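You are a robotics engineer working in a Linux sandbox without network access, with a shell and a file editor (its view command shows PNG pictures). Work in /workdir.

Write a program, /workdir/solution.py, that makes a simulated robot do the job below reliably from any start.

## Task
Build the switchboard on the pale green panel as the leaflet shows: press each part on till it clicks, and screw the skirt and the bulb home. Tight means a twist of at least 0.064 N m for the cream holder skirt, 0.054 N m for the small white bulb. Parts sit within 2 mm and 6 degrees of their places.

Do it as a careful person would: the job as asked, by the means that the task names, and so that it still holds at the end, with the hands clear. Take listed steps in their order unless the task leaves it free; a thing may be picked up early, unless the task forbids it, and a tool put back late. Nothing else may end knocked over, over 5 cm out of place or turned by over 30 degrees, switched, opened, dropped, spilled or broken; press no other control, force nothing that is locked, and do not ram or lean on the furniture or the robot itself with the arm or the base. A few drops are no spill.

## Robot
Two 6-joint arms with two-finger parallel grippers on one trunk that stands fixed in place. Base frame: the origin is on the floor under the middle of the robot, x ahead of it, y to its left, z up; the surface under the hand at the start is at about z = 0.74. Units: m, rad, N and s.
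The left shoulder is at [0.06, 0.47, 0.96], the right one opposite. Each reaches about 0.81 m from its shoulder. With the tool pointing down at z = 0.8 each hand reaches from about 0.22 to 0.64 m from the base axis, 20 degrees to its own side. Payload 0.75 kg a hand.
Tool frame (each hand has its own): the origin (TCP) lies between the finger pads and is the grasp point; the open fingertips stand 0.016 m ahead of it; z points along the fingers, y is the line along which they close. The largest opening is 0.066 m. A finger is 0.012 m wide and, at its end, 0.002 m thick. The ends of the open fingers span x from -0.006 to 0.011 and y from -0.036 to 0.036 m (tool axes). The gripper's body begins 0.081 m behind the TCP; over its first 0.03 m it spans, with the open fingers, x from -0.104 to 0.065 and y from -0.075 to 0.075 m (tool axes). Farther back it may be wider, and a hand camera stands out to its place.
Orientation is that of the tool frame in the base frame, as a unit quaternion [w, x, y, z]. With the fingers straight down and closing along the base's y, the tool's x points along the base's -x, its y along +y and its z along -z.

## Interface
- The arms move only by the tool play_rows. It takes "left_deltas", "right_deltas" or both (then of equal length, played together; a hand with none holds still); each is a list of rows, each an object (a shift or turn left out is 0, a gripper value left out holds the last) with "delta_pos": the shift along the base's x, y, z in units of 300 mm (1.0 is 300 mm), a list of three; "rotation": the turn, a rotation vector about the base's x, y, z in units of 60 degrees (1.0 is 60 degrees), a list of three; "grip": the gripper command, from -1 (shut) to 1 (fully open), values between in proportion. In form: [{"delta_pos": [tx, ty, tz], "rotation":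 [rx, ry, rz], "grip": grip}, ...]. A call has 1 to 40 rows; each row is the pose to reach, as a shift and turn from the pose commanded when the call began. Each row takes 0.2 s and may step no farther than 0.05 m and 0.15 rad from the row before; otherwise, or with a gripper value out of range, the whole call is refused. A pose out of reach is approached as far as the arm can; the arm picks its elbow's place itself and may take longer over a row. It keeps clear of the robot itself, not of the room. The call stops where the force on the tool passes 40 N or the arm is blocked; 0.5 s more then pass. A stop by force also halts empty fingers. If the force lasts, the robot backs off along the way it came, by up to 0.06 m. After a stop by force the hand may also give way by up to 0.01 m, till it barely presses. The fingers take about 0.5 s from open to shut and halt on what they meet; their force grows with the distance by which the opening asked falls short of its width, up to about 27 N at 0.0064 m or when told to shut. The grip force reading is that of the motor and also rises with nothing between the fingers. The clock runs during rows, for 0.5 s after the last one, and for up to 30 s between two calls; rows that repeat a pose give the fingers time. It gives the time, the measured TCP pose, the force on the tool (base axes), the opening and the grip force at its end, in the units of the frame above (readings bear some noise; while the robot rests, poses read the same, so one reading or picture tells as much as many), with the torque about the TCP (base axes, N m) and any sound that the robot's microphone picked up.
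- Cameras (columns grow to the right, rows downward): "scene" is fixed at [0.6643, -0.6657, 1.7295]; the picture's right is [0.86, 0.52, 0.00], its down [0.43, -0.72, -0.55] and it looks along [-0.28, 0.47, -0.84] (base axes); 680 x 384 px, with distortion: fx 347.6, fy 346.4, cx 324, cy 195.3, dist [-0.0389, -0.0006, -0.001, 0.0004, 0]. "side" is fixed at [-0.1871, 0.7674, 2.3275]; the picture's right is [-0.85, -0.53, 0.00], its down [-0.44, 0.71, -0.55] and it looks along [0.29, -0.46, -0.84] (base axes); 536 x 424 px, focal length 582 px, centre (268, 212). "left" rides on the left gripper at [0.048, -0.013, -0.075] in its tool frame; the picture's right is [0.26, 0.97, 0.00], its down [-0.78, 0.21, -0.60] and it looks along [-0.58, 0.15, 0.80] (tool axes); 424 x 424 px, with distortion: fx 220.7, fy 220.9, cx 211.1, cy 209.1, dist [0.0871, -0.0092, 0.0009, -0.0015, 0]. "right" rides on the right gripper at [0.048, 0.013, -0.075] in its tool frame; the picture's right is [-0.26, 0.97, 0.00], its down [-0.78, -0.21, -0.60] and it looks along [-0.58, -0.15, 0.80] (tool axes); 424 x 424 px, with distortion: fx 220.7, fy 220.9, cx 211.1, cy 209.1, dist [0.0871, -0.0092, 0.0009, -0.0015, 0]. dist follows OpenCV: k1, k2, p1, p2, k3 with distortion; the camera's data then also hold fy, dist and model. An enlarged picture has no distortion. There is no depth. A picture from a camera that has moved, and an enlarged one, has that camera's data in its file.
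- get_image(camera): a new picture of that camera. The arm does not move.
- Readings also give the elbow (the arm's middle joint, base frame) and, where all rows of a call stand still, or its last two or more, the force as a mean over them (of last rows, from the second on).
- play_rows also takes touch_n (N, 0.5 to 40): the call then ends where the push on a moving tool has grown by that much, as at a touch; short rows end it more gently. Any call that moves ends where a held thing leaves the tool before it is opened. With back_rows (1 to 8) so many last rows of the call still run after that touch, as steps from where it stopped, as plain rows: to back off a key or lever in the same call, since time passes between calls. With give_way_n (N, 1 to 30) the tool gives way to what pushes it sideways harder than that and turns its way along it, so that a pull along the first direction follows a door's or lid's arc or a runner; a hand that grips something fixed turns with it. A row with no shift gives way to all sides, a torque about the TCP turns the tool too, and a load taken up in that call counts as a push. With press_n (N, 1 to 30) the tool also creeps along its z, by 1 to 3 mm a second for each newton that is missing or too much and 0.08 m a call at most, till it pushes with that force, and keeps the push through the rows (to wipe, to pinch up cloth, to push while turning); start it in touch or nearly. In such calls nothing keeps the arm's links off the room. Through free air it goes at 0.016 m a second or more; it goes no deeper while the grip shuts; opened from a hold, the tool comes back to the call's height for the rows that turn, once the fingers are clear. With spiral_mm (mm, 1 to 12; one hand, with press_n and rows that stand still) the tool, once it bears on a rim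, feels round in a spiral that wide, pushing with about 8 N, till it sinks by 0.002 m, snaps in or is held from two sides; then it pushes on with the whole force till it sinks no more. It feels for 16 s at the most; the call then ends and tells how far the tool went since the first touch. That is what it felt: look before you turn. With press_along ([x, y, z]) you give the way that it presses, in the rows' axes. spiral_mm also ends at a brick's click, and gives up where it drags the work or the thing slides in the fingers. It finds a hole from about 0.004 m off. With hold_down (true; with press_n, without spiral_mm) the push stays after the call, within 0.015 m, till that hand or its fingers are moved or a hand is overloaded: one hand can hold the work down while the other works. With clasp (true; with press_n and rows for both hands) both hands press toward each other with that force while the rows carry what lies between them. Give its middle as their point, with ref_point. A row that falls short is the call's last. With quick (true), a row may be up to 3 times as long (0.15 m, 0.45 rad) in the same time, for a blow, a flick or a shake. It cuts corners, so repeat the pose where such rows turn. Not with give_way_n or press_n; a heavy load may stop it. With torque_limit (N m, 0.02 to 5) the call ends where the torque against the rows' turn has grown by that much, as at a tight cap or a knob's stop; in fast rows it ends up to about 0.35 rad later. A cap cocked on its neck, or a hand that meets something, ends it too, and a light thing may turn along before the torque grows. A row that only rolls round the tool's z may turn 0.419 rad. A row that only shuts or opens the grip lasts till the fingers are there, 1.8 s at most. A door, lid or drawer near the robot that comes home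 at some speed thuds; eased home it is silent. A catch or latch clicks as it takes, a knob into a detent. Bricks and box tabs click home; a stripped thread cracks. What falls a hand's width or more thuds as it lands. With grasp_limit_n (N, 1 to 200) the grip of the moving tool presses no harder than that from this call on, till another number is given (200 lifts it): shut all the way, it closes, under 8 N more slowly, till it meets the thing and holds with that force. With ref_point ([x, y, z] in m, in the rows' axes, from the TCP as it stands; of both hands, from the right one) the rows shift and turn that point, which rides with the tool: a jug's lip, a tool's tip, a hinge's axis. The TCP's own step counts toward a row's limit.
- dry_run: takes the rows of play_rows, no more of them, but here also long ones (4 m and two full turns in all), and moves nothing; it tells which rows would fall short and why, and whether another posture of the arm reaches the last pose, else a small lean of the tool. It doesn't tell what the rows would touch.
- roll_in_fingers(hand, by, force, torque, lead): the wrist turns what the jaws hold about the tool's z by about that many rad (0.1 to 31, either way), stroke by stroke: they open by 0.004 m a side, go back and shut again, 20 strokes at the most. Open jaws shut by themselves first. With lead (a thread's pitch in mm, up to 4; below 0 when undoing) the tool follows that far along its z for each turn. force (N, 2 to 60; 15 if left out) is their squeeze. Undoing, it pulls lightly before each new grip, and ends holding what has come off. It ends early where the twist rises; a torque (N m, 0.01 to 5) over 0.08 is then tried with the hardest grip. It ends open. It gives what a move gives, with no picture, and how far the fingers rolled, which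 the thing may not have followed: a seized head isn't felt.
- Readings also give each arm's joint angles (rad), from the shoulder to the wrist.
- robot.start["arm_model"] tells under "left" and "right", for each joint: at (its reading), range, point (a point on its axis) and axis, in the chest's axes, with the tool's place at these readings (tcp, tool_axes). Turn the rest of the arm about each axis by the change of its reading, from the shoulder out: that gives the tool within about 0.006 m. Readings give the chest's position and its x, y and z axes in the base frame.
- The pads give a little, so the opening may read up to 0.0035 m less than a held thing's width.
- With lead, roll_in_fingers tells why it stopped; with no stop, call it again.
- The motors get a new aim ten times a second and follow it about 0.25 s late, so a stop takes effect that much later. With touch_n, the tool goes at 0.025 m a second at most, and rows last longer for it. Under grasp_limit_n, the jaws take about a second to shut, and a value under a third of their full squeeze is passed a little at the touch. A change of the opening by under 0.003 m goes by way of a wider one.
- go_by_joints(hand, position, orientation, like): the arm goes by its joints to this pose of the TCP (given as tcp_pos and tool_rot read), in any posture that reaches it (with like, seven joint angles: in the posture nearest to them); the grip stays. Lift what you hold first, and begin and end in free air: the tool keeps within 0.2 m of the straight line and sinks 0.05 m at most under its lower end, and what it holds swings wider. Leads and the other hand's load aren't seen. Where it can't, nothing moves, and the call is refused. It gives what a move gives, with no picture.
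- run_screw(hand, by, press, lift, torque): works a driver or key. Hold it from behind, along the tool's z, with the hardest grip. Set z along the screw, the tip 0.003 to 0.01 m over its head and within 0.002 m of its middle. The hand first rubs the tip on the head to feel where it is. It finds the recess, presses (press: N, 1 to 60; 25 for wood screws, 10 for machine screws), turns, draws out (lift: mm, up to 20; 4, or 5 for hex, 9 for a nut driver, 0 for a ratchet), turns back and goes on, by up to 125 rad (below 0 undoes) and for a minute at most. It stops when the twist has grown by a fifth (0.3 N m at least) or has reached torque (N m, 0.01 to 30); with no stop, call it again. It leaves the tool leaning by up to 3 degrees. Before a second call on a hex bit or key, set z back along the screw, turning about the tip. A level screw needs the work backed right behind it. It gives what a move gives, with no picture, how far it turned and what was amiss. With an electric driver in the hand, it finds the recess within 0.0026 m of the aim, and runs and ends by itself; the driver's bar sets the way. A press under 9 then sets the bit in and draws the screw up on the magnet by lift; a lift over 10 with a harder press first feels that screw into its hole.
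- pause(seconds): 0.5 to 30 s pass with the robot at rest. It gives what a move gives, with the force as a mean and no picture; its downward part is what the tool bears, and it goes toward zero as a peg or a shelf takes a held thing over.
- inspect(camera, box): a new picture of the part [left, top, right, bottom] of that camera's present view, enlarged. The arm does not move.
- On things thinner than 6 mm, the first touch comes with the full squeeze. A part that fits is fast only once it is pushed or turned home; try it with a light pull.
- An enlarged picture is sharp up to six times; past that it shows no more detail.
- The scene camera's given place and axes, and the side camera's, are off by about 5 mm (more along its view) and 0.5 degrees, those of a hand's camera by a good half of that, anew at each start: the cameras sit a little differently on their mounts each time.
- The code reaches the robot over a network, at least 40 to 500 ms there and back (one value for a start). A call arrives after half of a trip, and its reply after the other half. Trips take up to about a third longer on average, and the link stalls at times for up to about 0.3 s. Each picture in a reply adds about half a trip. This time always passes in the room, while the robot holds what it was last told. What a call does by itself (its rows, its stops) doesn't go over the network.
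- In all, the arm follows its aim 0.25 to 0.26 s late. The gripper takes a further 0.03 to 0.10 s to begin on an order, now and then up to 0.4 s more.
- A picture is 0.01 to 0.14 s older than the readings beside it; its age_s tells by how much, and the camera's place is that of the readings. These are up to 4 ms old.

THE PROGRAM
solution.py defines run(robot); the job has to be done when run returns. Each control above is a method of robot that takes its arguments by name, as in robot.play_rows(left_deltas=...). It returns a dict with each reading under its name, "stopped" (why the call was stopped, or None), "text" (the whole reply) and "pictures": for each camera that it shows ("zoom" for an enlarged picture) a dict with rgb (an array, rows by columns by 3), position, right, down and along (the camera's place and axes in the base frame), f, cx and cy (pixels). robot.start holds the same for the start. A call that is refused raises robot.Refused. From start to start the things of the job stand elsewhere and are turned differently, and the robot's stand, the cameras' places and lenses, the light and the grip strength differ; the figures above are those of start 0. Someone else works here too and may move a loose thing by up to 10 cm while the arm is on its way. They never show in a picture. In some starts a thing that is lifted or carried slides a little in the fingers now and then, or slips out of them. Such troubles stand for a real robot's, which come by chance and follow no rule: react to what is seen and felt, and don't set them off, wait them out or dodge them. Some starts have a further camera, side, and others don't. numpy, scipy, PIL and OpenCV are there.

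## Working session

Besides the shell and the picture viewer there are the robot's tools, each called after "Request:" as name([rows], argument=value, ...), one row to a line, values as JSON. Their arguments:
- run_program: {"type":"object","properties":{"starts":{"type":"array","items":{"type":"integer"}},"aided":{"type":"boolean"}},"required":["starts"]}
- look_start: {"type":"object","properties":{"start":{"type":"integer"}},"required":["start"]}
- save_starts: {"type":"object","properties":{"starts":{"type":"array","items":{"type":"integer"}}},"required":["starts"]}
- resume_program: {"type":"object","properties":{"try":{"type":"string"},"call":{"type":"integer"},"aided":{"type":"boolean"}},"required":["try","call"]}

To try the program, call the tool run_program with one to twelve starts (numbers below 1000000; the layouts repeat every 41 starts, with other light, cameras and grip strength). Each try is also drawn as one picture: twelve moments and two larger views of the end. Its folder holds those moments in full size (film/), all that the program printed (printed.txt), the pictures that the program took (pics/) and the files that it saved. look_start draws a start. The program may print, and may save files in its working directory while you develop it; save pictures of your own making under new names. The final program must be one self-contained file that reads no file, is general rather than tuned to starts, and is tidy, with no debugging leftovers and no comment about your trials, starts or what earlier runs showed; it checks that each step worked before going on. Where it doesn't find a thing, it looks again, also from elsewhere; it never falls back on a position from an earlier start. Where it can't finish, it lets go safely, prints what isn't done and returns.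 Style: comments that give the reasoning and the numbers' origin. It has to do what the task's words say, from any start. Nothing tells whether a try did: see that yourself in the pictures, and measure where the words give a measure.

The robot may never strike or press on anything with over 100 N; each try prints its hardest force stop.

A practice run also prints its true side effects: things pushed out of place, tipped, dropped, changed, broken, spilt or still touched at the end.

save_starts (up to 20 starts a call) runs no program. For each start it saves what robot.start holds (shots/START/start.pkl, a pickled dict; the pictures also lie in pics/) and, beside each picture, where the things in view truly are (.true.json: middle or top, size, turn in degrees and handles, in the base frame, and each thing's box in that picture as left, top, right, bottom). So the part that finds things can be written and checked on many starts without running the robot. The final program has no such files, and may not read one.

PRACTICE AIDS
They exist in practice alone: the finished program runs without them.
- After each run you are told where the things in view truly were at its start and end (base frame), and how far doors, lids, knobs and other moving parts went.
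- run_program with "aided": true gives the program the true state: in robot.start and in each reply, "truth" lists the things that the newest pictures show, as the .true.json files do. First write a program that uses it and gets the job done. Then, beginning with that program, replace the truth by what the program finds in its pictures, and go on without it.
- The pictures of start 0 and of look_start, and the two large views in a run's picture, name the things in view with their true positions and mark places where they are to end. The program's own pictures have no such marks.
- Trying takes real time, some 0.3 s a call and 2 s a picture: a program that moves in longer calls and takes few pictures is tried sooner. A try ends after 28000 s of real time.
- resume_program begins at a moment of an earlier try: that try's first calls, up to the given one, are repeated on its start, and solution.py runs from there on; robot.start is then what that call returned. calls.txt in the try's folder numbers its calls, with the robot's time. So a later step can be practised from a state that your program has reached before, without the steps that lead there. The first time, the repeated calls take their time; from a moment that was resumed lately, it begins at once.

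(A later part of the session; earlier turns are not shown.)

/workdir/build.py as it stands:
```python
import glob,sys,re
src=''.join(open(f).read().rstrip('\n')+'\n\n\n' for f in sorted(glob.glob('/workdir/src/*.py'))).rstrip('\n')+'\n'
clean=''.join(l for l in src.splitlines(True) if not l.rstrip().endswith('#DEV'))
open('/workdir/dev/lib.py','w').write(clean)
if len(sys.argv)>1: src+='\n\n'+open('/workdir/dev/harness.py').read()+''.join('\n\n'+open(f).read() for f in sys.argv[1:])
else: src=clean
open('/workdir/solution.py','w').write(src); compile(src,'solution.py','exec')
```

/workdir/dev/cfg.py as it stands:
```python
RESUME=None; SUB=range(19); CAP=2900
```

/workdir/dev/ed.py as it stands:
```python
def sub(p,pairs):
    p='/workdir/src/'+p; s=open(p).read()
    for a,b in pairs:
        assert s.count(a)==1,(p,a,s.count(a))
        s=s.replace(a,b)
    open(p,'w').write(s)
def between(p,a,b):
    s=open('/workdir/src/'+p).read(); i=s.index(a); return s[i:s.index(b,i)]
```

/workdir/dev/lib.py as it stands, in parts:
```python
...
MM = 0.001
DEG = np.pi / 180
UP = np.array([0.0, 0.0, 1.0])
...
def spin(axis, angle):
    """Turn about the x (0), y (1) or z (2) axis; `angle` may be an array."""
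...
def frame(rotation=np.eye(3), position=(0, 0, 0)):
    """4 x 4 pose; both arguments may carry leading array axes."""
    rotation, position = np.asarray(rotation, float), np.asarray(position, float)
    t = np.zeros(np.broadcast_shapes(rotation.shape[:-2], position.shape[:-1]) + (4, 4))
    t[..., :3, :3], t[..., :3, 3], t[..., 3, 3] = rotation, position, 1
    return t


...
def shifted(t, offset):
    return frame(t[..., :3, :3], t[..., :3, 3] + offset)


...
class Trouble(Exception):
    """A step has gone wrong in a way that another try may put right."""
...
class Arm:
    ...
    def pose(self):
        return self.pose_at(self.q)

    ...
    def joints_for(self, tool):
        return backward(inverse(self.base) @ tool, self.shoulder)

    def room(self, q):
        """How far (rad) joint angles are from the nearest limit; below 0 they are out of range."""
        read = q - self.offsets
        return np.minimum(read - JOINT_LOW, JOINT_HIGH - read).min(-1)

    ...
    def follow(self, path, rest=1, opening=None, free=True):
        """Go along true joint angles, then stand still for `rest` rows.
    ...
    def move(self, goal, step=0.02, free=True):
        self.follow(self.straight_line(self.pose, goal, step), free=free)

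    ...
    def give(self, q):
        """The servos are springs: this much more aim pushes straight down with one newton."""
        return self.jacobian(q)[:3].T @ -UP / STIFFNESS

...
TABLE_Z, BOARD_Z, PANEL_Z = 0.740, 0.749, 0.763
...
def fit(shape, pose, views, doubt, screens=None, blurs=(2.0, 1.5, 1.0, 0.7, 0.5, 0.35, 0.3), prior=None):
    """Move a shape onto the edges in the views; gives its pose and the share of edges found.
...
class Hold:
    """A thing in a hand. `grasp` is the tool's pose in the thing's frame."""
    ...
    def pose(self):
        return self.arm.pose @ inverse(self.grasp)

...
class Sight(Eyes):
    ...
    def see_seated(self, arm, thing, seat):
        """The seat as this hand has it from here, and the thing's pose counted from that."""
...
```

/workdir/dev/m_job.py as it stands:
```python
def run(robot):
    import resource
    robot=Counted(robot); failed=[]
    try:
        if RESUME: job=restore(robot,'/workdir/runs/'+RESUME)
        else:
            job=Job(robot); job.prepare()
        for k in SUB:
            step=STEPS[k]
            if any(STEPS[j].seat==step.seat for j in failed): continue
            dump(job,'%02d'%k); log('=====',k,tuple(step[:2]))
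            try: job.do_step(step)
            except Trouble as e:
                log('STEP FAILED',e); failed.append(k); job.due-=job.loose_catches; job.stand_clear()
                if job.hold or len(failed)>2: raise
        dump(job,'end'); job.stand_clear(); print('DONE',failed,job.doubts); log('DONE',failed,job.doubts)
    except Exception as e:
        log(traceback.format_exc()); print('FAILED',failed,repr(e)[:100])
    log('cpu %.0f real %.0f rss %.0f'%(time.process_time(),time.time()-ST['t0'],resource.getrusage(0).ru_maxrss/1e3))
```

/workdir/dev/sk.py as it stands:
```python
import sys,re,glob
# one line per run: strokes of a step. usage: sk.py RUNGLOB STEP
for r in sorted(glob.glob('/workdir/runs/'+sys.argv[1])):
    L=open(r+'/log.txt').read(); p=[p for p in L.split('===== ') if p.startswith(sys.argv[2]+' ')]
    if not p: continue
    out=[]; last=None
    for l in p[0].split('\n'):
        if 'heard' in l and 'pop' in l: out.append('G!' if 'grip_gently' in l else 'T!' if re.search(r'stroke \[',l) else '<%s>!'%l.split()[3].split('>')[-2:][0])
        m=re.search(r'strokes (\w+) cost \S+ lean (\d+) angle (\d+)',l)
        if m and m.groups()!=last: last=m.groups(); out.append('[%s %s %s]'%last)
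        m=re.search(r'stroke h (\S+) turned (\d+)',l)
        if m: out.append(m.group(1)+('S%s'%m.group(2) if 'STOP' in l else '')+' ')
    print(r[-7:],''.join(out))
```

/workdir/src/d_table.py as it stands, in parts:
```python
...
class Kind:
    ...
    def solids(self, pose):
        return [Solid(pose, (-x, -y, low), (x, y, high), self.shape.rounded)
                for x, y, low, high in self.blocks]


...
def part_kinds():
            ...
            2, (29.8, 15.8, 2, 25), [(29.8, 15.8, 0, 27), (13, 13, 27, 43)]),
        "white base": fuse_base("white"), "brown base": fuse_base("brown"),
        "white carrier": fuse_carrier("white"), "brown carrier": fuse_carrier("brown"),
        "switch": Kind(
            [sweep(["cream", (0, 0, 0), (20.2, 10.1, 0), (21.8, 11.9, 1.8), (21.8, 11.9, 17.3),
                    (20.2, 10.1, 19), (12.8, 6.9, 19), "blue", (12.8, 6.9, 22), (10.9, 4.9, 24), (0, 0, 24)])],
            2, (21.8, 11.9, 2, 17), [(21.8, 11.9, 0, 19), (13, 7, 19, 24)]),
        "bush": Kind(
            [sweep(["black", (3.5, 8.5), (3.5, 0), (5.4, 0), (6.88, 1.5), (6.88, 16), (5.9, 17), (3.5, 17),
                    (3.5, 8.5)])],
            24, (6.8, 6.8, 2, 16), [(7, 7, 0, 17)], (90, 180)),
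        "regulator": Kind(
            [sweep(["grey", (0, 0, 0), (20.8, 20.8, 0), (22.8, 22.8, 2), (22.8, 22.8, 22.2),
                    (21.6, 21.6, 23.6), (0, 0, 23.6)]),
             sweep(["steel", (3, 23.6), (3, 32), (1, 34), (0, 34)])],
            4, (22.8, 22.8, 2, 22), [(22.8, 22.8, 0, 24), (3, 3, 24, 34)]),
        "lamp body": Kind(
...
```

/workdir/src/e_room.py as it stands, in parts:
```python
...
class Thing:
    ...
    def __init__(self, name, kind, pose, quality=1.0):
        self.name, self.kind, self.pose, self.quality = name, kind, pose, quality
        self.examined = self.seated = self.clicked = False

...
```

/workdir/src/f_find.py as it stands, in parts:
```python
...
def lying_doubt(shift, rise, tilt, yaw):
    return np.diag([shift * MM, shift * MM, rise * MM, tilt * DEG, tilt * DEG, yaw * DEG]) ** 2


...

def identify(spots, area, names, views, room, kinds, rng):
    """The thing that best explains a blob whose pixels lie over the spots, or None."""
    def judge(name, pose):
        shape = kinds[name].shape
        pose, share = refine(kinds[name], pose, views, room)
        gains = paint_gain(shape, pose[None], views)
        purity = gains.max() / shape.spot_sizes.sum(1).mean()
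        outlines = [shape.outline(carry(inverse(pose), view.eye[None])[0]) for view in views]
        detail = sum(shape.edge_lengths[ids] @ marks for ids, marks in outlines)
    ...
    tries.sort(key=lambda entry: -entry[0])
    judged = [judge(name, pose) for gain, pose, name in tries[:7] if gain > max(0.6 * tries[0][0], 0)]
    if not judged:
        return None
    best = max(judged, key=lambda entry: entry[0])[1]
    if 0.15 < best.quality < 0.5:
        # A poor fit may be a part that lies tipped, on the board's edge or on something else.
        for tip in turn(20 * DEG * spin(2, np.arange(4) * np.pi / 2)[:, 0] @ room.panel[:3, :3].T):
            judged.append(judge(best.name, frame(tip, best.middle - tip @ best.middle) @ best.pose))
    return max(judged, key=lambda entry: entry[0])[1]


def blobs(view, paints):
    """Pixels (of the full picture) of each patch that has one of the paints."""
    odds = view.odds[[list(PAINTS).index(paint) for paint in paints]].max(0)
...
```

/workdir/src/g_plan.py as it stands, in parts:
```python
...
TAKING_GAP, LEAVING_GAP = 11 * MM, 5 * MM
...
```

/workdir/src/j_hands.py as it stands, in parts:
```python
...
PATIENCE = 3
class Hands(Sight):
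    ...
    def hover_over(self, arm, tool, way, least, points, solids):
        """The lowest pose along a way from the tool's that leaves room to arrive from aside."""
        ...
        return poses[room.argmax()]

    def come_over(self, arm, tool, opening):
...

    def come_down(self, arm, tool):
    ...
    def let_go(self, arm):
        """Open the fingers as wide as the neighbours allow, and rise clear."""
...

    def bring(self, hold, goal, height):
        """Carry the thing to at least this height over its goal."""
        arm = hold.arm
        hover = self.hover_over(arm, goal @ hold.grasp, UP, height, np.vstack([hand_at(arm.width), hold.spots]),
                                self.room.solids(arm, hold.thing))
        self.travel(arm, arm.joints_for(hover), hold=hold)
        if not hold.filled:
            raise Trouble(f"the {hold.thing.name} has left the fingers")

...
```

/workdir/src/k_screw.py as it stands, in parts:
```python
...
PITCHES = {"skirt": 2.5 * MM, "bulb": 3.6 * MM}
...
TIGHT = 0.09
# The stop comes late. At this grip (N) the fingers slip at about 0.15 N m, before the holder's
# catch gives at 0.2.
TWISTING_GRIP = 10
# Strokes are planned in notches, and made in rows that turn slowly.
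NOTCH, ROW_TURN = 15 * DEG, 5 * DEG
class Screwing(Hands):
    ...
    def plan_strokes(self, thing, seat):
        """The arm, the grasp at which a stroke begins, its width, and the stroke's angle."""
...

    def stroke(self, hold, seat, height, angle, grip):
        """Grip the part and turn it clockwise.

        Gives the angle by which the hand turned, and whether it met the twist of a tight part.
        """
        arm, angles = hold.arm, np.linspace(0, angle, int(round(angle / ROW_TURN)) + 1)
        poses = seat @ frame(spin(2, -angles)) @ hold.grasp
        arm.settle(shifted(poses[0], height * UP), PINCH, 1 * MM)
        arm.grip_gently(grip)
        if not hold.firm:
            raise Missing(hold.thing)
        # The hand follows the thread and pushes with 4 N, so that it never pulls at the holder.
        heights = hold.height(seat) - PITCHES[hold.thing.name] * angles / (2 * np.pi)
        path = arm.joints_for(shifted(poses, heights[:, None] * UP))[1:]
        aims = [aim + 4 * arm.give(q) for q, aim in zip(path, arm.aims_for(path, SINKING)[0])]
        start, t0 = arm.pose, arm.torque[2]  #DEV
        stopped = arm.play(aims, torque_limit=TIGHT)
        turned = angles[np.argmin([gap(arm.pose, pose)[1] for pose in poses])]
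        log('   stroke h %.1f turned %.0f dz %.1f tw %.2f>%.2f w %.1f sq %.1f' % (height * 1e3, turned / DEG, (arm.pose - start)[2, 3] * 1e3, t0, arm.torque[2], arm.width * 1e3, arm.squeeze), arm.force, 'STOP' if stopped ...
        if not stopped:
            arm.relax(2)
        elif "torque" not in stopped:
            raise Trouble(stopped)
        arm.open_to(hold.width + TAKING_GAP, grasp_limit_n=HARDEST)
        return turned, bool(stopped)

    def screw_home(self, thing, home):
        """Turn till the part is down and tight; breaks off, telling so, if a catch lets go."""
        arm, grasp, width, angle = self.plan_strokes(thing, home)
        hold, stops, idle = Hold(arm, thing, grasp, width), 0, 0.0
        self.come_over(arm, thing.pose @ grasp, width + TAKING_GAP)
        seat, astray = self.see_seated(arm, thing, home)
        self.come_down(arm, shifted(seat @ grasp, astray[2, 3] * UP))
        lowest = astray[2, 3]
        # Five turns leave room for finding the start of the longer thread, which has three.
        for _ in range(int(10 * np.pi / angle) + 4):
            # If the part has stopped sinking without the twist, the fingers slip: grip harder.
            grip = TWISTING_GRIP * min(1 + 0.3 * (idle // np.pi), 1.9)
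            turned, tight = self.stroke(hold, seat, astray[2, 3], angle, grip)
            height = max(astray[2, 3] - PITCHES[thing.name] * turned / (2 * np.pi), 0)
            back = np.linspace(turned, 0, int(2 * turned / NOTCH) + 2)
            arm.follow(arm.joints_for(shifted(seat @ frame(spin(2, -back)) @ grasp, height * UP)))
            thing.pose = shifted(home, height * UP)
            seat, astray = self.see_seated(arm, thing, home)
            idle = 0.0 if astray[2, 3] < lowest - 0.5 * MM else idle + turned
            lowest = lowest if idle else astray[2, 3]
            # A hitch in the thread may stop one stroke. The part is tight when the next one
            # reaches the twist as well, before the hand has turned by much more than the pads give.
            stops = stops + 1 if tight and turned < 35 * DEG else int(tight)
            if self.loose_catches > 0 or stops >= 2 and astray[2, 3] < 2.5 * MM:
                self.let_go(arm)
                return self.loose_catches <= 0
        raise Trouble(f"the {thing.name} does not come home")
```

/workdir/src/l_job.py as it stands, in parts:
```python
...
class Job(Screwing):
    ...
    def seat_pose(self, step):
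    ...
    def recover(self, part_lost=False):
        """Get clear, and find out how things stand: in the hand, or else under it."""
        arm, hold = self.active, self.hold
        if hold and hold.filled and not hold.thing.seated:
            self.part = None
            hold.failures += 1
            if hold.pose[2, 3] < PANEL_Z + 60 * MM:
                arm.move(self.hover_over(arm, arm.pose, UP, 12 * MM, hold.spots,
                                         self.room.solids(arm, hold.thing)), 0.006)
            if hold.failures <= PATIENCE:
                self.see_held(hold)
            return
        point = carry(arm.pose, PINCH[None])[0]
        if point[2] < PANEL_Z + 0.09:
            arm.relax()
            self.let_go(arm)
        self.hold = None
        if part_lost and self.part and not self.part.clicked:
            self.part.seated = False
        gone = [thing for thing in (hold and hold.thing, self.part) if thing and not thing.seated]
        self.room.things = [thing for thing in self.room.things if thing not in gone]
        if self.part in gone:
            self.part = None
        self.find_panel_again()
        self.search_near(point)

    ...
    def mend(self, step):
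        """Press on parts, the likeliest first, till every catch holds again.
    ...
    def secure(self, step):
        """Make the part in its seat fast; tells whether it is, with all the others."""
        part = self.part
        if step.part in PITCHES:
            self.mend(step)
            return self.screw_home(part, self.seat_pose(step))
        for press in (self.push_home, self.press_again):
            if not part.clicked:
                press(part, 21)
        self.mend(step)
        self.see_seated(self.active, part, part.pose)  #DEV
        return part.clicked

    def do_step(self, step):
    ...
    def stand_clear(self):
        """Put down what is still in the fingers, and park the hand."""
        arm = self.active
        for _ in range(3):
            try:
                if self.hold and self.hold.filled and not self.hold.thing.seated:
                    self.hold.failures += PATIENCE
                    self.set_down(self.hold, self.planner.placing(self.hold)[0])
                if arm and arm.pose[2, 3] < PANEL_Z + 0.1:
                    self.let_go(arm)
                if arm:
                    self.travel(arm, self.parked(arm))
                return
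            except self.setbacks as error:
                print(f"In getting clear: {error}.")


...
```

```bash
cd /workdir && python3 - <<'E'
exec(open('/workdir/dev/ed.py').read())
sub('d_table.py',[('(5.4, 0), (6.88, 1.5), (6.88, 16), (5.9, 17), (3.5, 17),','(5.55, 0), (6.88, 1.5), (6.88, 16), (5.9, 17), (3.5, 17),')])
sub('f_find.py',[('''def identify(spots,''','''def right_way_round(bush, views):
    """A bush's two ends differ only in their bevels, by half a millimetre, which takes a finer fit."""
    shape = bush.kind.shape
    return max(bush.pose, bush.pose @ frame(spin(0, np.pi), 2 * shape.middle), key=lambda pose: fit(
        shape, pose, views, lying_doubt(1, 1, 2, 2), blurs=(0.5, 0.35, 0.25, 0.15, 0.15))[1] + 0.01 * pose[2, 2])


def identify(spots,'''),
('''            judged.append(judge(best.name, frame(tip, best.middle - tip @ best.middle) @ best.pose))
    return max(judged, key=lambda entry: entry[0])[1]
''','''            judged.append(judge(best.name, frame(tip, best.middle - tip @ best.middle) @ best.pose))
        best = max(judged, key=lambda entry: entry[0])[1]
    if best.name == "bush":
        best.pose = right_way_round(best, views)
    return best
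''')])
sub('e_room.py',[('self.examined = self.seated = self.clicked = False','self.examined = self.seated = self.clicked = self.tight = False')])
sub('k_screw.py',[('''# The stop comes late. At this grip (N) the fingers slip at about 0.15 N m, before the holder's
# catch gives at 0.2.
TWISTING_GRIP = 10
''','''# How hard the hand pushes down and grips (N) in a stroke. The stop comes late, so with the first
# pair the fingers slip at about 0.15 N m, before the holder's catch gives at 0.2. But 3 N from
# aside on the bulb undo that catch too. Then the holder turns along, unless it is pressed on the
# panel hard enough for friction to hold it, which is what the other pairs are for.
EFFORTS = ((4, 10), (9, 20), (14, 27))
'''),
('def stroke(self, hold, seat, height, angle, grip):','def stroke(self, hold, seat, height, angle, push, grip):'),
('''        # The hand follows the thread and pushes with 4 N, so that it never pulls at the holder.
''','''        # The hand follows the thread and keeps pushing, so that it never pulls at the holder.
'''),
('aim + 4 * arm.give(q)','aim + push * arm.give(q)'),
("'STOP' if stopped else '')","'push', push, 'loose', self.loose_catches, 'STOP' if stopped else '')"),
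])
s=open('src/k_screw.py').read(); i=s.index('    def screw_home')
s=s[:i]+'''    def screw_home(self, thing, home):
        """Turn till the part is down and tight."""
        arm, grasp, width, angle = self.plan_strokes(thing, home)
        hold, stops, effort, idle = Hold(arm, thing, grasp, width), 0, 0, 0.0
        self.come_over(arm, thing.pose @ grasp, width + TAKING_GAP)
        seat, astray = self.see_seated(arm, thing, home)
        self.come_down(arm, shifted(seat @ grasp, astray[2, 3] * UP))
        lowest = astray[2, 3]
        # Five turns leave room for finding the start of the longer thread, which has three.
        for _ in range(int(10 * np.pi / angle) + 4):
            turned, stopped = self.stroke(hold, seat, astray[2, 3], angle, *EFFORTS[effort])
            height = max(astray[2, 3] - PITCHES[thing.name] * turned / (2 * np.pi), 0)
            back = np.linspace(turned, 0, int(2 * turned / NOTCH) + 2)
            arm.follow(arm.joints_for(shifted(seat @ frame(spin(2, -back)) @ grasp, height * UP)))
            thing.pose = shifted(home, height * UP)
            seat, astray = self.see_seated(arm, thing, home)
            down = astray[2, 3] < 2.5 * MM
            # A hitch in the thread may stop one stroke. The part is tight when another one
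            # reaches the twist as well, before the hand has turned by much more than the pads give.
            stops += stopped and down
            if stopped and stops >= (2 if turned < 35 * DEG else 3):
                thing.tight = True
                return self.let_go(arm)
            idle = 0.0 if astray[2, 3] < lowest - 0.5 * MM else idle + turned
            lowest = lowest if idle else astray[2, 3]
            # If the part turns without sinking, the fingers slip or the holder turns along.
            if idle > (85 if down else 300) * DEG:
                effort, idle = min(effort + 1, len(EFFORTS) - 1), 0.0
        raise Trouble(f"the {thing.name} does not come home")
'''
open('src/k_screw.py','w').write(s)
sub('l_job.py',[('''        if step.part in PITCHES:
            self.mend(step)
            return self.screw_home(part, self.seat_pose(step))
        for press in (self.push_home, self.press_again):
            if not part.clicked:
                press(part, 21)
        self.mend(step)
        self.see_seated(self.active, part, part.pose)  #DEV
        return part.clicked
''','''        if step.part in PITCHES and not part.tight:
            self.mend(step)
            self.screw_home(part, self.seat_pose(step))
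        for press in (self.push_home, self.press_again):
            if not part.clicked and not part.tight:
                press(part, 21)
        self.mend(step)
        self.see_seated(self.active, part, part.pose)  #DEV
        return part.clicked or part.tight
'''),
('''        """Make the part in its seat fast; tells whether it is, with all the others."""''','''        """Make the part in its seat fast, and any that this loosens; tells whether it is."""'''),
('''            if hold.pose[2, 3] < PANEL_Z + 60 * MM:
                arm.move(self.hover_over(arm, arm.pose, UP, 12 * MM, hold.spots,
                                         self.room.solids(arm, hold.thing)), 0.006)
''','''            self.lift_clear(hold)
'''),
('''                    self.hold.failures += PATIENCE
''','''                    self.hold.failures += PATIENCE
                    self.lift_clear(self.hold)
'''),
])
sub('j_hands.py',[('''    def bring(self, hold, goal, height):''','''    def lift_clear(self, hold):
        """Rise straight up first: a part that is still in a seat would drag the board along."""
        arm = hold.arm
        if hold.pose[2, 3] < PANEL_Z + 60 * MM:
            arm.move(self.hover_over(arm, arm.pose, UP, 12 * MM, hold.spots,
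                                     self.room.solids(arm, hold.thing)), 0.006)

    def bring(self, hold, goal, height):''')])
s=open('dev/sk.py').read().replace("out.append(m.group(1)+(","out.append(m.group(1)+{'4':'','9':'+','14':'++'}.get((re.findall(r'push (\\d+)',l)+['4'])[0])+('L' if 'loose 1' in l else '')+("); open('dev/sk.py','w').write(s)
E
sed -n 1,300p src/g_plan.py
```

```text
# ---------------------------------------------------------------------------------------------
# Planning grasps
# ---------------------------------------------------------------------------------------------

# The middle of the patch on which the fingertips bear (tool frame).
PINCH = np.array([2.5, 0, 11]) * MM
# How much wider than the part the fingers stand to take it, and to let it go in its seat.
TAKING_GAP, LEAVING_GAP = 11 * MM, 5 * MM
# What setting a part down and taking it again costs, in the units of rate_poses.
REGRASP = 6.0
# A way to take a thing: `grasp` is the tool's pose counted from `pose`, which is one of the
# thing's look-alike poses.
Taking = collections.namedtuple("Taking", "cost arm pose grasp width opening rough")


class Grasps:
    """Ways to hold a kind of part: tool poses in its frame, with their widths and costs.

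    The part's own symmetry gives the rest of them, such as those with the hand turned round.
    """

    def __init__(self, kind):
        rows = [(pose, width, cost + 3 * rank) for rank, band in enumerate(kind.bands)
                for pose, width, cost in self.on_band(kind, *band)]
        self.poses, self.widths, self.costs = map(np.array, zip(*rows))
        keep = self.widths + TAKING_GAP <= FULL_OPENING
        for width in np.unique(self.widths):
            which = self.widths == width
            own = clearance(self.poses[which], hand_at(width + 4 * MM), kind.solids(np.eye(4)))
            keep[which] &= own > 0.8 * MM
        self.poses, self.widths, self.costs = self.poses[keep], self.widths[keep], self.costs[keep]

    @staticmethod
    def on_band(kind, half_x, half_y, low, high):
        heights = np.linspace(low + 4.5 * MM, high - 2 * MM, 3 if high - low > 10 * MM else 2)
        faces = [(0, half_y, half_x), (np.pi / 2, half_x, half_y)][:2 if len(kind.turns) == 2 else 1]
        for (azimuth, half, length), lean, z in itertools.product(faces, np.arange(-180, 180, 7.5), heights):
            rotation = spin(2, azimuth) @ spin(1, lean * DEG) @ DOWNWARD
            # A thin round part that lies is gripped above its axis, or the tips would meet the table.
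            share = 0.45 if not kind.shape.rounded else 0.35 * (length < 10 * MM)
            for aside in {0, -share * length, share * length}:
                point = spin(2, azimuth) @ [aside, 0, z]
                # A deep grip across the narrow side, over the middle, is the steadiest.
                cost = (z - heights[0]) / (12 * MM) + 2.5 * (aside != 0) + 0.8 * (half > length)
                yield frame(rotation, point - rotation @ PINCH), 2 * half, cost


def way_out(tools):
    """The direction nearest to straight up along which open fingers leave what is between them."""
    closing = tools[..., :3, 1]
    return unit(UP - closing * closing[..., 2:])


def rate_poses(arm, tools, openings, solids):
    """What working at each of the tool poses costs; infinite where the arm or hand can't be."""
    costs = np.full(len(tools), np.inf)
    # Beyond 60 degrees of lean the hand meets the table, and so it does rolled by 40 degrees.
    ids = np.flatnonzero((tools[:, 2, 2] < -0.47) & (np.abs(tools[:, 2, 1]) < 0.64))
    q = arm.joints_for(tools[ids])
    room = np.minimum(arm.room(q), arm.room(arm.joints_for(shifted(tools[ids], 0.03 * UP))) + 0.02)
    fits = (room > 0.02) & (np.abs(q[:, 3]) < 1.9)
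    ids, q, room = ids[fits], q[fits], room[fits]
    # Near a straight elbow or wrist the arm is less exact and reads more friction.
    costs[ids] = (3 * (1 + tools[ids, 2, 2]) + 12 * tools[ids, 2, 1] ** 2 + 0.4 * q[:, 3] ** 2
                  + 8 * np.maximum(0.15 - room, 0) + 6 * np.maximum(0.55 - q[:, 4], 0)
                  + 4 * np.maximum(1.0 - q[:, 2], 0))
    body = clearance(tools[ids], HAND_BODY, solids, 16 * MM)
    costs[ids] += np.where(body > 4 * MM, 3 * (1 - body / (16 * MM)) ** 2, np.inf)
    ids = ids[np.isfinite(costs[ids])]
    for opening in np.unique(openings[ids]):
        which = ids[openings[ids] == opening]
        tips = clearance(tools[which], fingers_at(opening), solids, 5 * MM)
        costs[which] += np.where(tips > 0.8 * MM, 4 * (1 - tips / (5 * MM)) ** 2, np.inf)
    return costs


def rate_places(arm, kind, places, grasps, openings, solids):
    """For each place of a part and each grasp: the least cost, and which of its turns has it."""
    costs = []
    for some in np.array_split(places, len(places) // 16 + 1):
        tools = (some[:, None] @ kind.turns)[:, :, None] @ grasps
        spread = np.broadcast_to(openings, tools.shape[:3]).ravel()
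        costs.append(rate_poses(arm, tools.reshape(-1, 4, 4), spread, solids).reshape(tools.shape[:3]))
    costs = np.concatenate(costs)
    return costs.min(1), costs.argmin(1)


def levelled(thing):
    """A round part's pose, turned about its own axis so that its x is level."""
    if not thing.kind.shape.rounded:
        return thing.pose
    return thing.pose @ frame(spin(2, np.arctan2(-thing.pose[2, 0], thing.pose[2, 1])))


def rough_grasps(thing):
    """Tool poses on the middle or on either end of a thing that the planned grasps can't get at.

    They close on any two opposite sides, up to 48 degrees askew. Also gives the widths, the
    openings and the costs.
    """
    pose, shape, rows = levelled(thing), thing.kind.shape, []
    middle, sizes = shape.spots.mean(0), shape.high - shape.low
    longest = sizes.argmax()
    skew, side, lean, rise = np.reshape(np.meshgrid(
        np.arange(-48, 49, 8) * DEG, (0, np.pi), np.arange(-60, 61, 2.5) * DEG, (0, 3 * MM)), (4, -1))
    for axis, share in itertools.product(range(3), (0.5, 0.17, 0.83)):
        if abs(pose[2, axis]) > 0.6 or share != 0.5 and (axis == longest or sizes[longest] < 30 * MM):
            continue
        point = middle.copy()
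        if share != 0.5:
            point[longest] = shape.low[longest] + share * sizes[longest]
        section = np.abs(shape.edge_points - point)[:, longest] < (np.inf if axis == longest else 5 * MM)
        width, closing = np.ptp(shape.edge_points[section, axis]), pose[:3, axis]
        across = unit(np.cross(closing, -UP))
        rotations = (spin(2, skew) @ np.c_[across, closing, np.cross(across, closing)]
                     @ spin(2, side) @ spin(1, lean))
        openings = askew_width(width, 1.1 * skew) + TAKING_GAP
        rows.append((frame(rotations, carry(pose, point[None]) + rise[:, None] * UP - rotations @ PINCH),
                     np.full(len(skew), width), np.minimum(openings, FULL_OPENING),
                     6 * np.abs(skew) + rise / (3 * MM) + 3 * (share != 0.5)
                     + np.maximum(openings - FULL_OPENING, 0) / MM))
    return map(np.concatenate, zip(*rows))


def askew_width(width, skew):
    """The opening that a part needs askew, between fingertips that are 9 mm wide."""
    return (width + 9 * MM * np.abs(np.sin(skew))) / np.cos(skew)


def squared(grasp, shape, width, opening):
    """The grasp once the fingers have turned the part toward them as far as their opening shows."""
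    closing, pinch = grasp[:3, 1], carry(grasp, PINCH[None])[0]
    sides = np.array([unit(closing * [1, 1, 0]), UP]) if shape.rounded else np.eye(3)
    # Far askew, it is the width that tells which sides the fingers have met.
    sizes = (shape.high - shape.low)[[0, 2] if shape.rounded else [0, 1, 2]]
    side = sides[(np.abs(sides @ closing) - 0.2 * (np.abs(sizes - width) > 8 * MM)).argmax()]
    side = side * np.sign(side @ closing)
    skews = np.linspace(0, angle_between(closing, side), 25)
    # The pads give by about 2 mm.
    left = skews[np.abs(askew_width(width, skews) - opening - 2 * MM).argmin()]
    rotation = turn(unit(np.cross(closing, side)) * (skews[-1] - left)) @ grasp[:3, :3]
    return frame(rotation, pinch - rotation @ PINCH)


def free_spots(arms, room, thing, rng):
    """Bare, flat places (x, y) to set the thing down on: some for both arms, some for each."""
    radius = thing.kind.shape.radius
    # This range of the panel's frame keeps 26 mm from the table's edge, and off the cables.
    local = rng.uniform((-0.146, -0.52, 0), (0.2, 0.33, 0), (5000, 3))
    spots = carry(room.panel, local)
    spots[:, 2] = room.floor(spots)
    rim = room.floor(spots[:, None] + (radius + 4 * MM) * spin(2, np.arange(8) * np.pi / 4)[:, 0])
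    solids = [s for name, s in room.fixtures().items() if name not in ("table", "board")]
    solids += [s for t in room.things if t is not thing for s in t.kind.solids(t.pose)]
    free = np.min([solid.distance(spots + 6 * MM * UP) for solid in solids], 0) - radius
    good = (np.ptp(rim, axis=1) < 1 * MM) & (free > 10 * MM) & (spots[:, 2] < room.panel[2, 3] - 5 * MM)
    spots, crowding = spots[good, :2], np.maximum(45 * MM - free[good], 0)
    # At 0.43 m from its shoulder a hand can lean to all sides; beyond 0.6 m only outward.
    astray = np.abs([np.linalg.norm(spots - arm.shoulder[:2], axis=1) - 0.43 for arm in arms])
    astray += 6 * np.maximum(astray - 0.17, 0)
    chosen, taken = [], np.zeros(len(spots))
    for awkward in [astray.max(0)] * 4 + list(astray) * 2:
        chosen.append(spots[(awkward + 3 * crowding + taken).argmin()])
        taken += np.linalg.norm(spots - chosen[-1], axis=1) < 50 * MM
    return np.array(chosen)


class Planner:
    """The cheapest way of one thing to its seat, if need be by way of places on the table.

    Setting it down and taking it again hands it to the other arm, turns it, or, with the hand
    leaning first one way and then the other, stands it up.
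    """

    def __init__(self, arms, room, thing, seat, rng):
        self.arms, self.room, self.thing, self.rng = arms, room, thing, rng
        self.kind, self.grasps = thing.kind, Grasps(thing.kind)
        self.solids = {arm: room.solids(arm, thing) for arm in arms}
        self.spots = self.places = self.to_go = ()
        # For each arm and grasp, what the rest of the way costs once the thing is held so.
        self.holding = {arm: self.rate_seat(arm, seat, self.grasps.poses, self.grasps.widths)[0]
                        + self.grasps.costs / 2 for arm in arms}

    def rate(self, arm, places, grasps, openings):
        return rate_places(arm, self.kind, places, grasps, openings, self.solids[arm])

    def rate_seat(self, arm, seat, grasps, widths):
        """At the seat a leaning hand costs extra: it is softer there, and presses less straight."""
        costs, turns = self.rate(arm, seat[None], grasps, widths + LEAVING_GAP)
        q = arm.joints_for(seat @ self.kind.turns[turns[0]] @ grasps)
        costs = costs[0] + 14 * (1 + grasps[:, 2, 2]) + 12 * (np.sin(q[:, 3]) * np.sin(q[:, 4])) ** 2
        if self.thing.name == "bulb":
            # Its globe hides its cap from a camera that looks down more steeply than 56 degrees.
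            camera = carry(grasps, arm.mount[None, :3, 3])[:, 0]
            costs += 25 * np.maximum(34 * DEG - angle_between(camera, UP), 0)
        return costs, turns[0]

    def laid_out(self, rotations):
        """The thing's poses in each of the attitudes on each of the free spots."""
        return resting(self.kind.shape, np.tile(rotations, (len(self.spots), 1, 1)),
                       np.repeat(self.spots, len(rotations), 0), self.room)

    def add_places(self):
        """Lay out the places on the table, and the cost from each of them to the seat."""
        kind, grasps, up = self.kind, self.grasps, self.thing.pose[2, 2]
        rotations = list(spin(2, np.arange(0, 360 / len(kind.turns), 15) * DEG))
        for rest in kind.rests[1:2] * int(up < 0.8) + kind.rests[-1:] * int(up < -0.9):
            rotations += list(spin(2, np.arange(0, 360, 30) * DEG) @ rest)
        self.spots = free_spots(self.arms, self.room, self.thing, self.rng)
        self.places = self.laid_out(rotations)
        there = np.hstack([self.rate(arm, self.places, grasps.poses, grasps.widths + TAKING_GAP)[0]
                           + grasps.costs / 2 for arm in self.arms])
        holding = np.hstack([self.holding[arm] for arm in self.arms])
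        for _ in range(5):
            self.to_go = REGRASP + (there + holding).min(1)
            holding = np.minimum(holding, (there + self.to_go[:, None]).min(0))
        self.holding = dict(zip(self.arms, np.split(holding, len(self.arms))))

    def taking(self):
        """The cheapest way to take the thing where it lies."""
        grasps, pose, choices = self.grasps, levelled(self.thing), []
        for arm in self.arms:
            costs, turns = self.rate(arm, pose[None], grasps.poses, grasps.widths + TAKING_GAP)
            costs = costs[0] + grasps.costs / 2 + self.holding[arm]
            k = costs.argmin()
            choices.append(Taking(costs[k], arm, pose @ self.kind.turns[turns[0, k]], grasps.poses[k],
                                  grasps.widths[k], grasps.widths[k] + TAKING_GAP, False))
        cheapest = min(choice.cost for choice in choices)
        if cheapest > REGRASP + 4 and not len(self.places):
            self.add_places()
            return self.taking()
        if cheapest > 6 * REGRASP:
            tools, widths, openings, extra = rough_grasps(self.thing)
            for arm in self.arms:
                costs = rate_poses(arm, tools, openings, self.room.solids(arm)) + extra + 6 * REGRASP
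                k = costs.argmin()
                choices.append(Taking(costs[k], arm, pose, inverse(pose) @ tools[k], widths[k], openings[k], True))
        choice = min(choices, key=lambda choice: choice.cost)
        if not np.isfinite(choice.cost):
            raise Stuck(self.thing)
        log('  plan', choice.arm.name, 'total %.1f' % choice.cost, 'ROUGH %.1f' % cheapest if choice.rough else '', 'pinch', carry(choice.grasp, PINCH[None])[0] * 1e3, 'lean %.0f in part %.0f' % (angle_between((choice.pose @ choice.grasp)[:3, 2], -UP) / DEG, angle_between(choice.grasp[:3, 2], -UP) / DEG), 'w %.0f open %.0f' % (choice.width * 1e3, choice.opening * 1e3))  #DEV
        return choice

    def placing(self, hold, seat=None, to_stay=False):
        """Where the thing goes next as it is really held, and whether that is the seat.

        A thing that is to stay there a while keeps off the strip where parts change hands.
        """
        arm, grasp, width, direct = hold.arm, hold.grasp, max(hold.width, hold.arm.width * (hold.arm.grip < 0)), np.inf
        if seat is not None:
            (direct,), turned = self.rate_seat(arm, seat, grasp[None], np.array([width]))
        if direct > REGRASP + 2 and not len(self.places):
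            self.add_places()
        if len(self.places):
            # If nothing else will do, the part goes down tilted as it is. If it has slid till the
            # fingertips stand out below it, it has to drop a little.
            places = np.r_[self.places, self.laid_out(spin(2, np.arange(0, 360, 30) * DEG) @ hold.pose[:3, :3])]
            to_go = np.r_[np.minimum(self.to_go, 60), np.full(len(places) - len(self.places), 80)]
            to_go += 70 * to_stay * (np.abs(places[:, 1, 3]) < 0.25)
            drops = np.repeat([0, 3, 6, 10], len(places))
            places = shifted(np.tile(places, (4, 1, 1)), drops[:, None] * MM * UP)
            costs, turns = self.rate(arm, places, grasp[None], np.array([min(width + TAKING_GAP, FULL_OPENING)]))
            costs = costs[:, 0] + np.tile(to_go, 4) + 2 * drops
            k = costs.argmin()
            log('  place: direct %.1f via %.1f (%.1f) drop %d' % (direct, costs[k], to_go[k % len(to_go)], drops[k]), places[k, :3, 3], 'up %.1f' % places[k, 2, 2])  #DEV
            if costs[k] < direct:
                return places[k] @ self.kind.turns[turns[k, 0]], False
        if not np.isfinite(direct):
            raise Trouble(f"no place for the {self.thing.name} as it is held")
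        return seat @ self.kind.turns[turned[0]], True


def find_way(arm, goal, points, solids):
    """Joint angles, a row apart, that take the points (tool frame) clear of the solids to the goal.

    The lowest way wins, so that a part that slips has not far to fall. If none leaves 15 mm,
    or as much as its two ends do, the widest is taken.
    """
    start, best = arm.q, (-np.inf, None)
    ends = clearance(arm.pose_at(np.array([start, goal])), points, solids).min()
    need = min(15 * MM, ends - 0.15 * abs(ends) - 0.5 * MM)
    heights = (0, 0.025, 0.05, 0.09, 0.14, 0.22)
    for first, last, fold in sorted(itertools.product(heights, heights, (0, 0.35, 0.7)),
                                    key=lambda way: way[0] + way[1] + 0.3 * way[2]):
        corners = np.array([start, arm.raised(start, first), arm.raised(goal, last), goal])
        # Folding the elbow draws the hand in, away from the leaflet.
        middle = corners[1:3].mean(0) + fold * np.array([0, -0.6, 1, 0, -0.4, 0])
        corners = np.insert(corners, 2, np.clip(middle, JOINT_LOW, JOINT_HIGH) if fold else middle, 0)
        fine = np.vstack([np.linspace(a, b, int(np.abs(b - a).max() / 0.035) + 2)
                          for a, b in zip(corners, corners[1:])])
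        least = clearance(arm.pose_at(fine[::4]), points, solids, 0.02).min()
        if least > best[0]:
            least = clearance(arm.pose_at(fine), points, solids, 0.02).min()
            best = max(best, (least, corners), key=lambda entry: entry[0])
        if best[0] >= need:
            break
    least, corners = best
    if least < min(need, 3 * MM):
        raise Trouble("no free way for the hand")
    return [q for a, b in zip(corners, corners[1:]) if (a != b).any() for q in arm.joint_line(a, b)] or [goal]
```

```bash
cd /workdir && echo "RESUME=None; SUB=(8,9,14,16,18); CAP=1900" > dev/cfg.py && python3 build.py dev/cfg.py dev/m_job.py && python3 -c "import ast;ast.parse(open('solution.py').read())"; df -h /workdir | tail -1
```

```text
/dev/vda        252G   14G   68G  18% /
```

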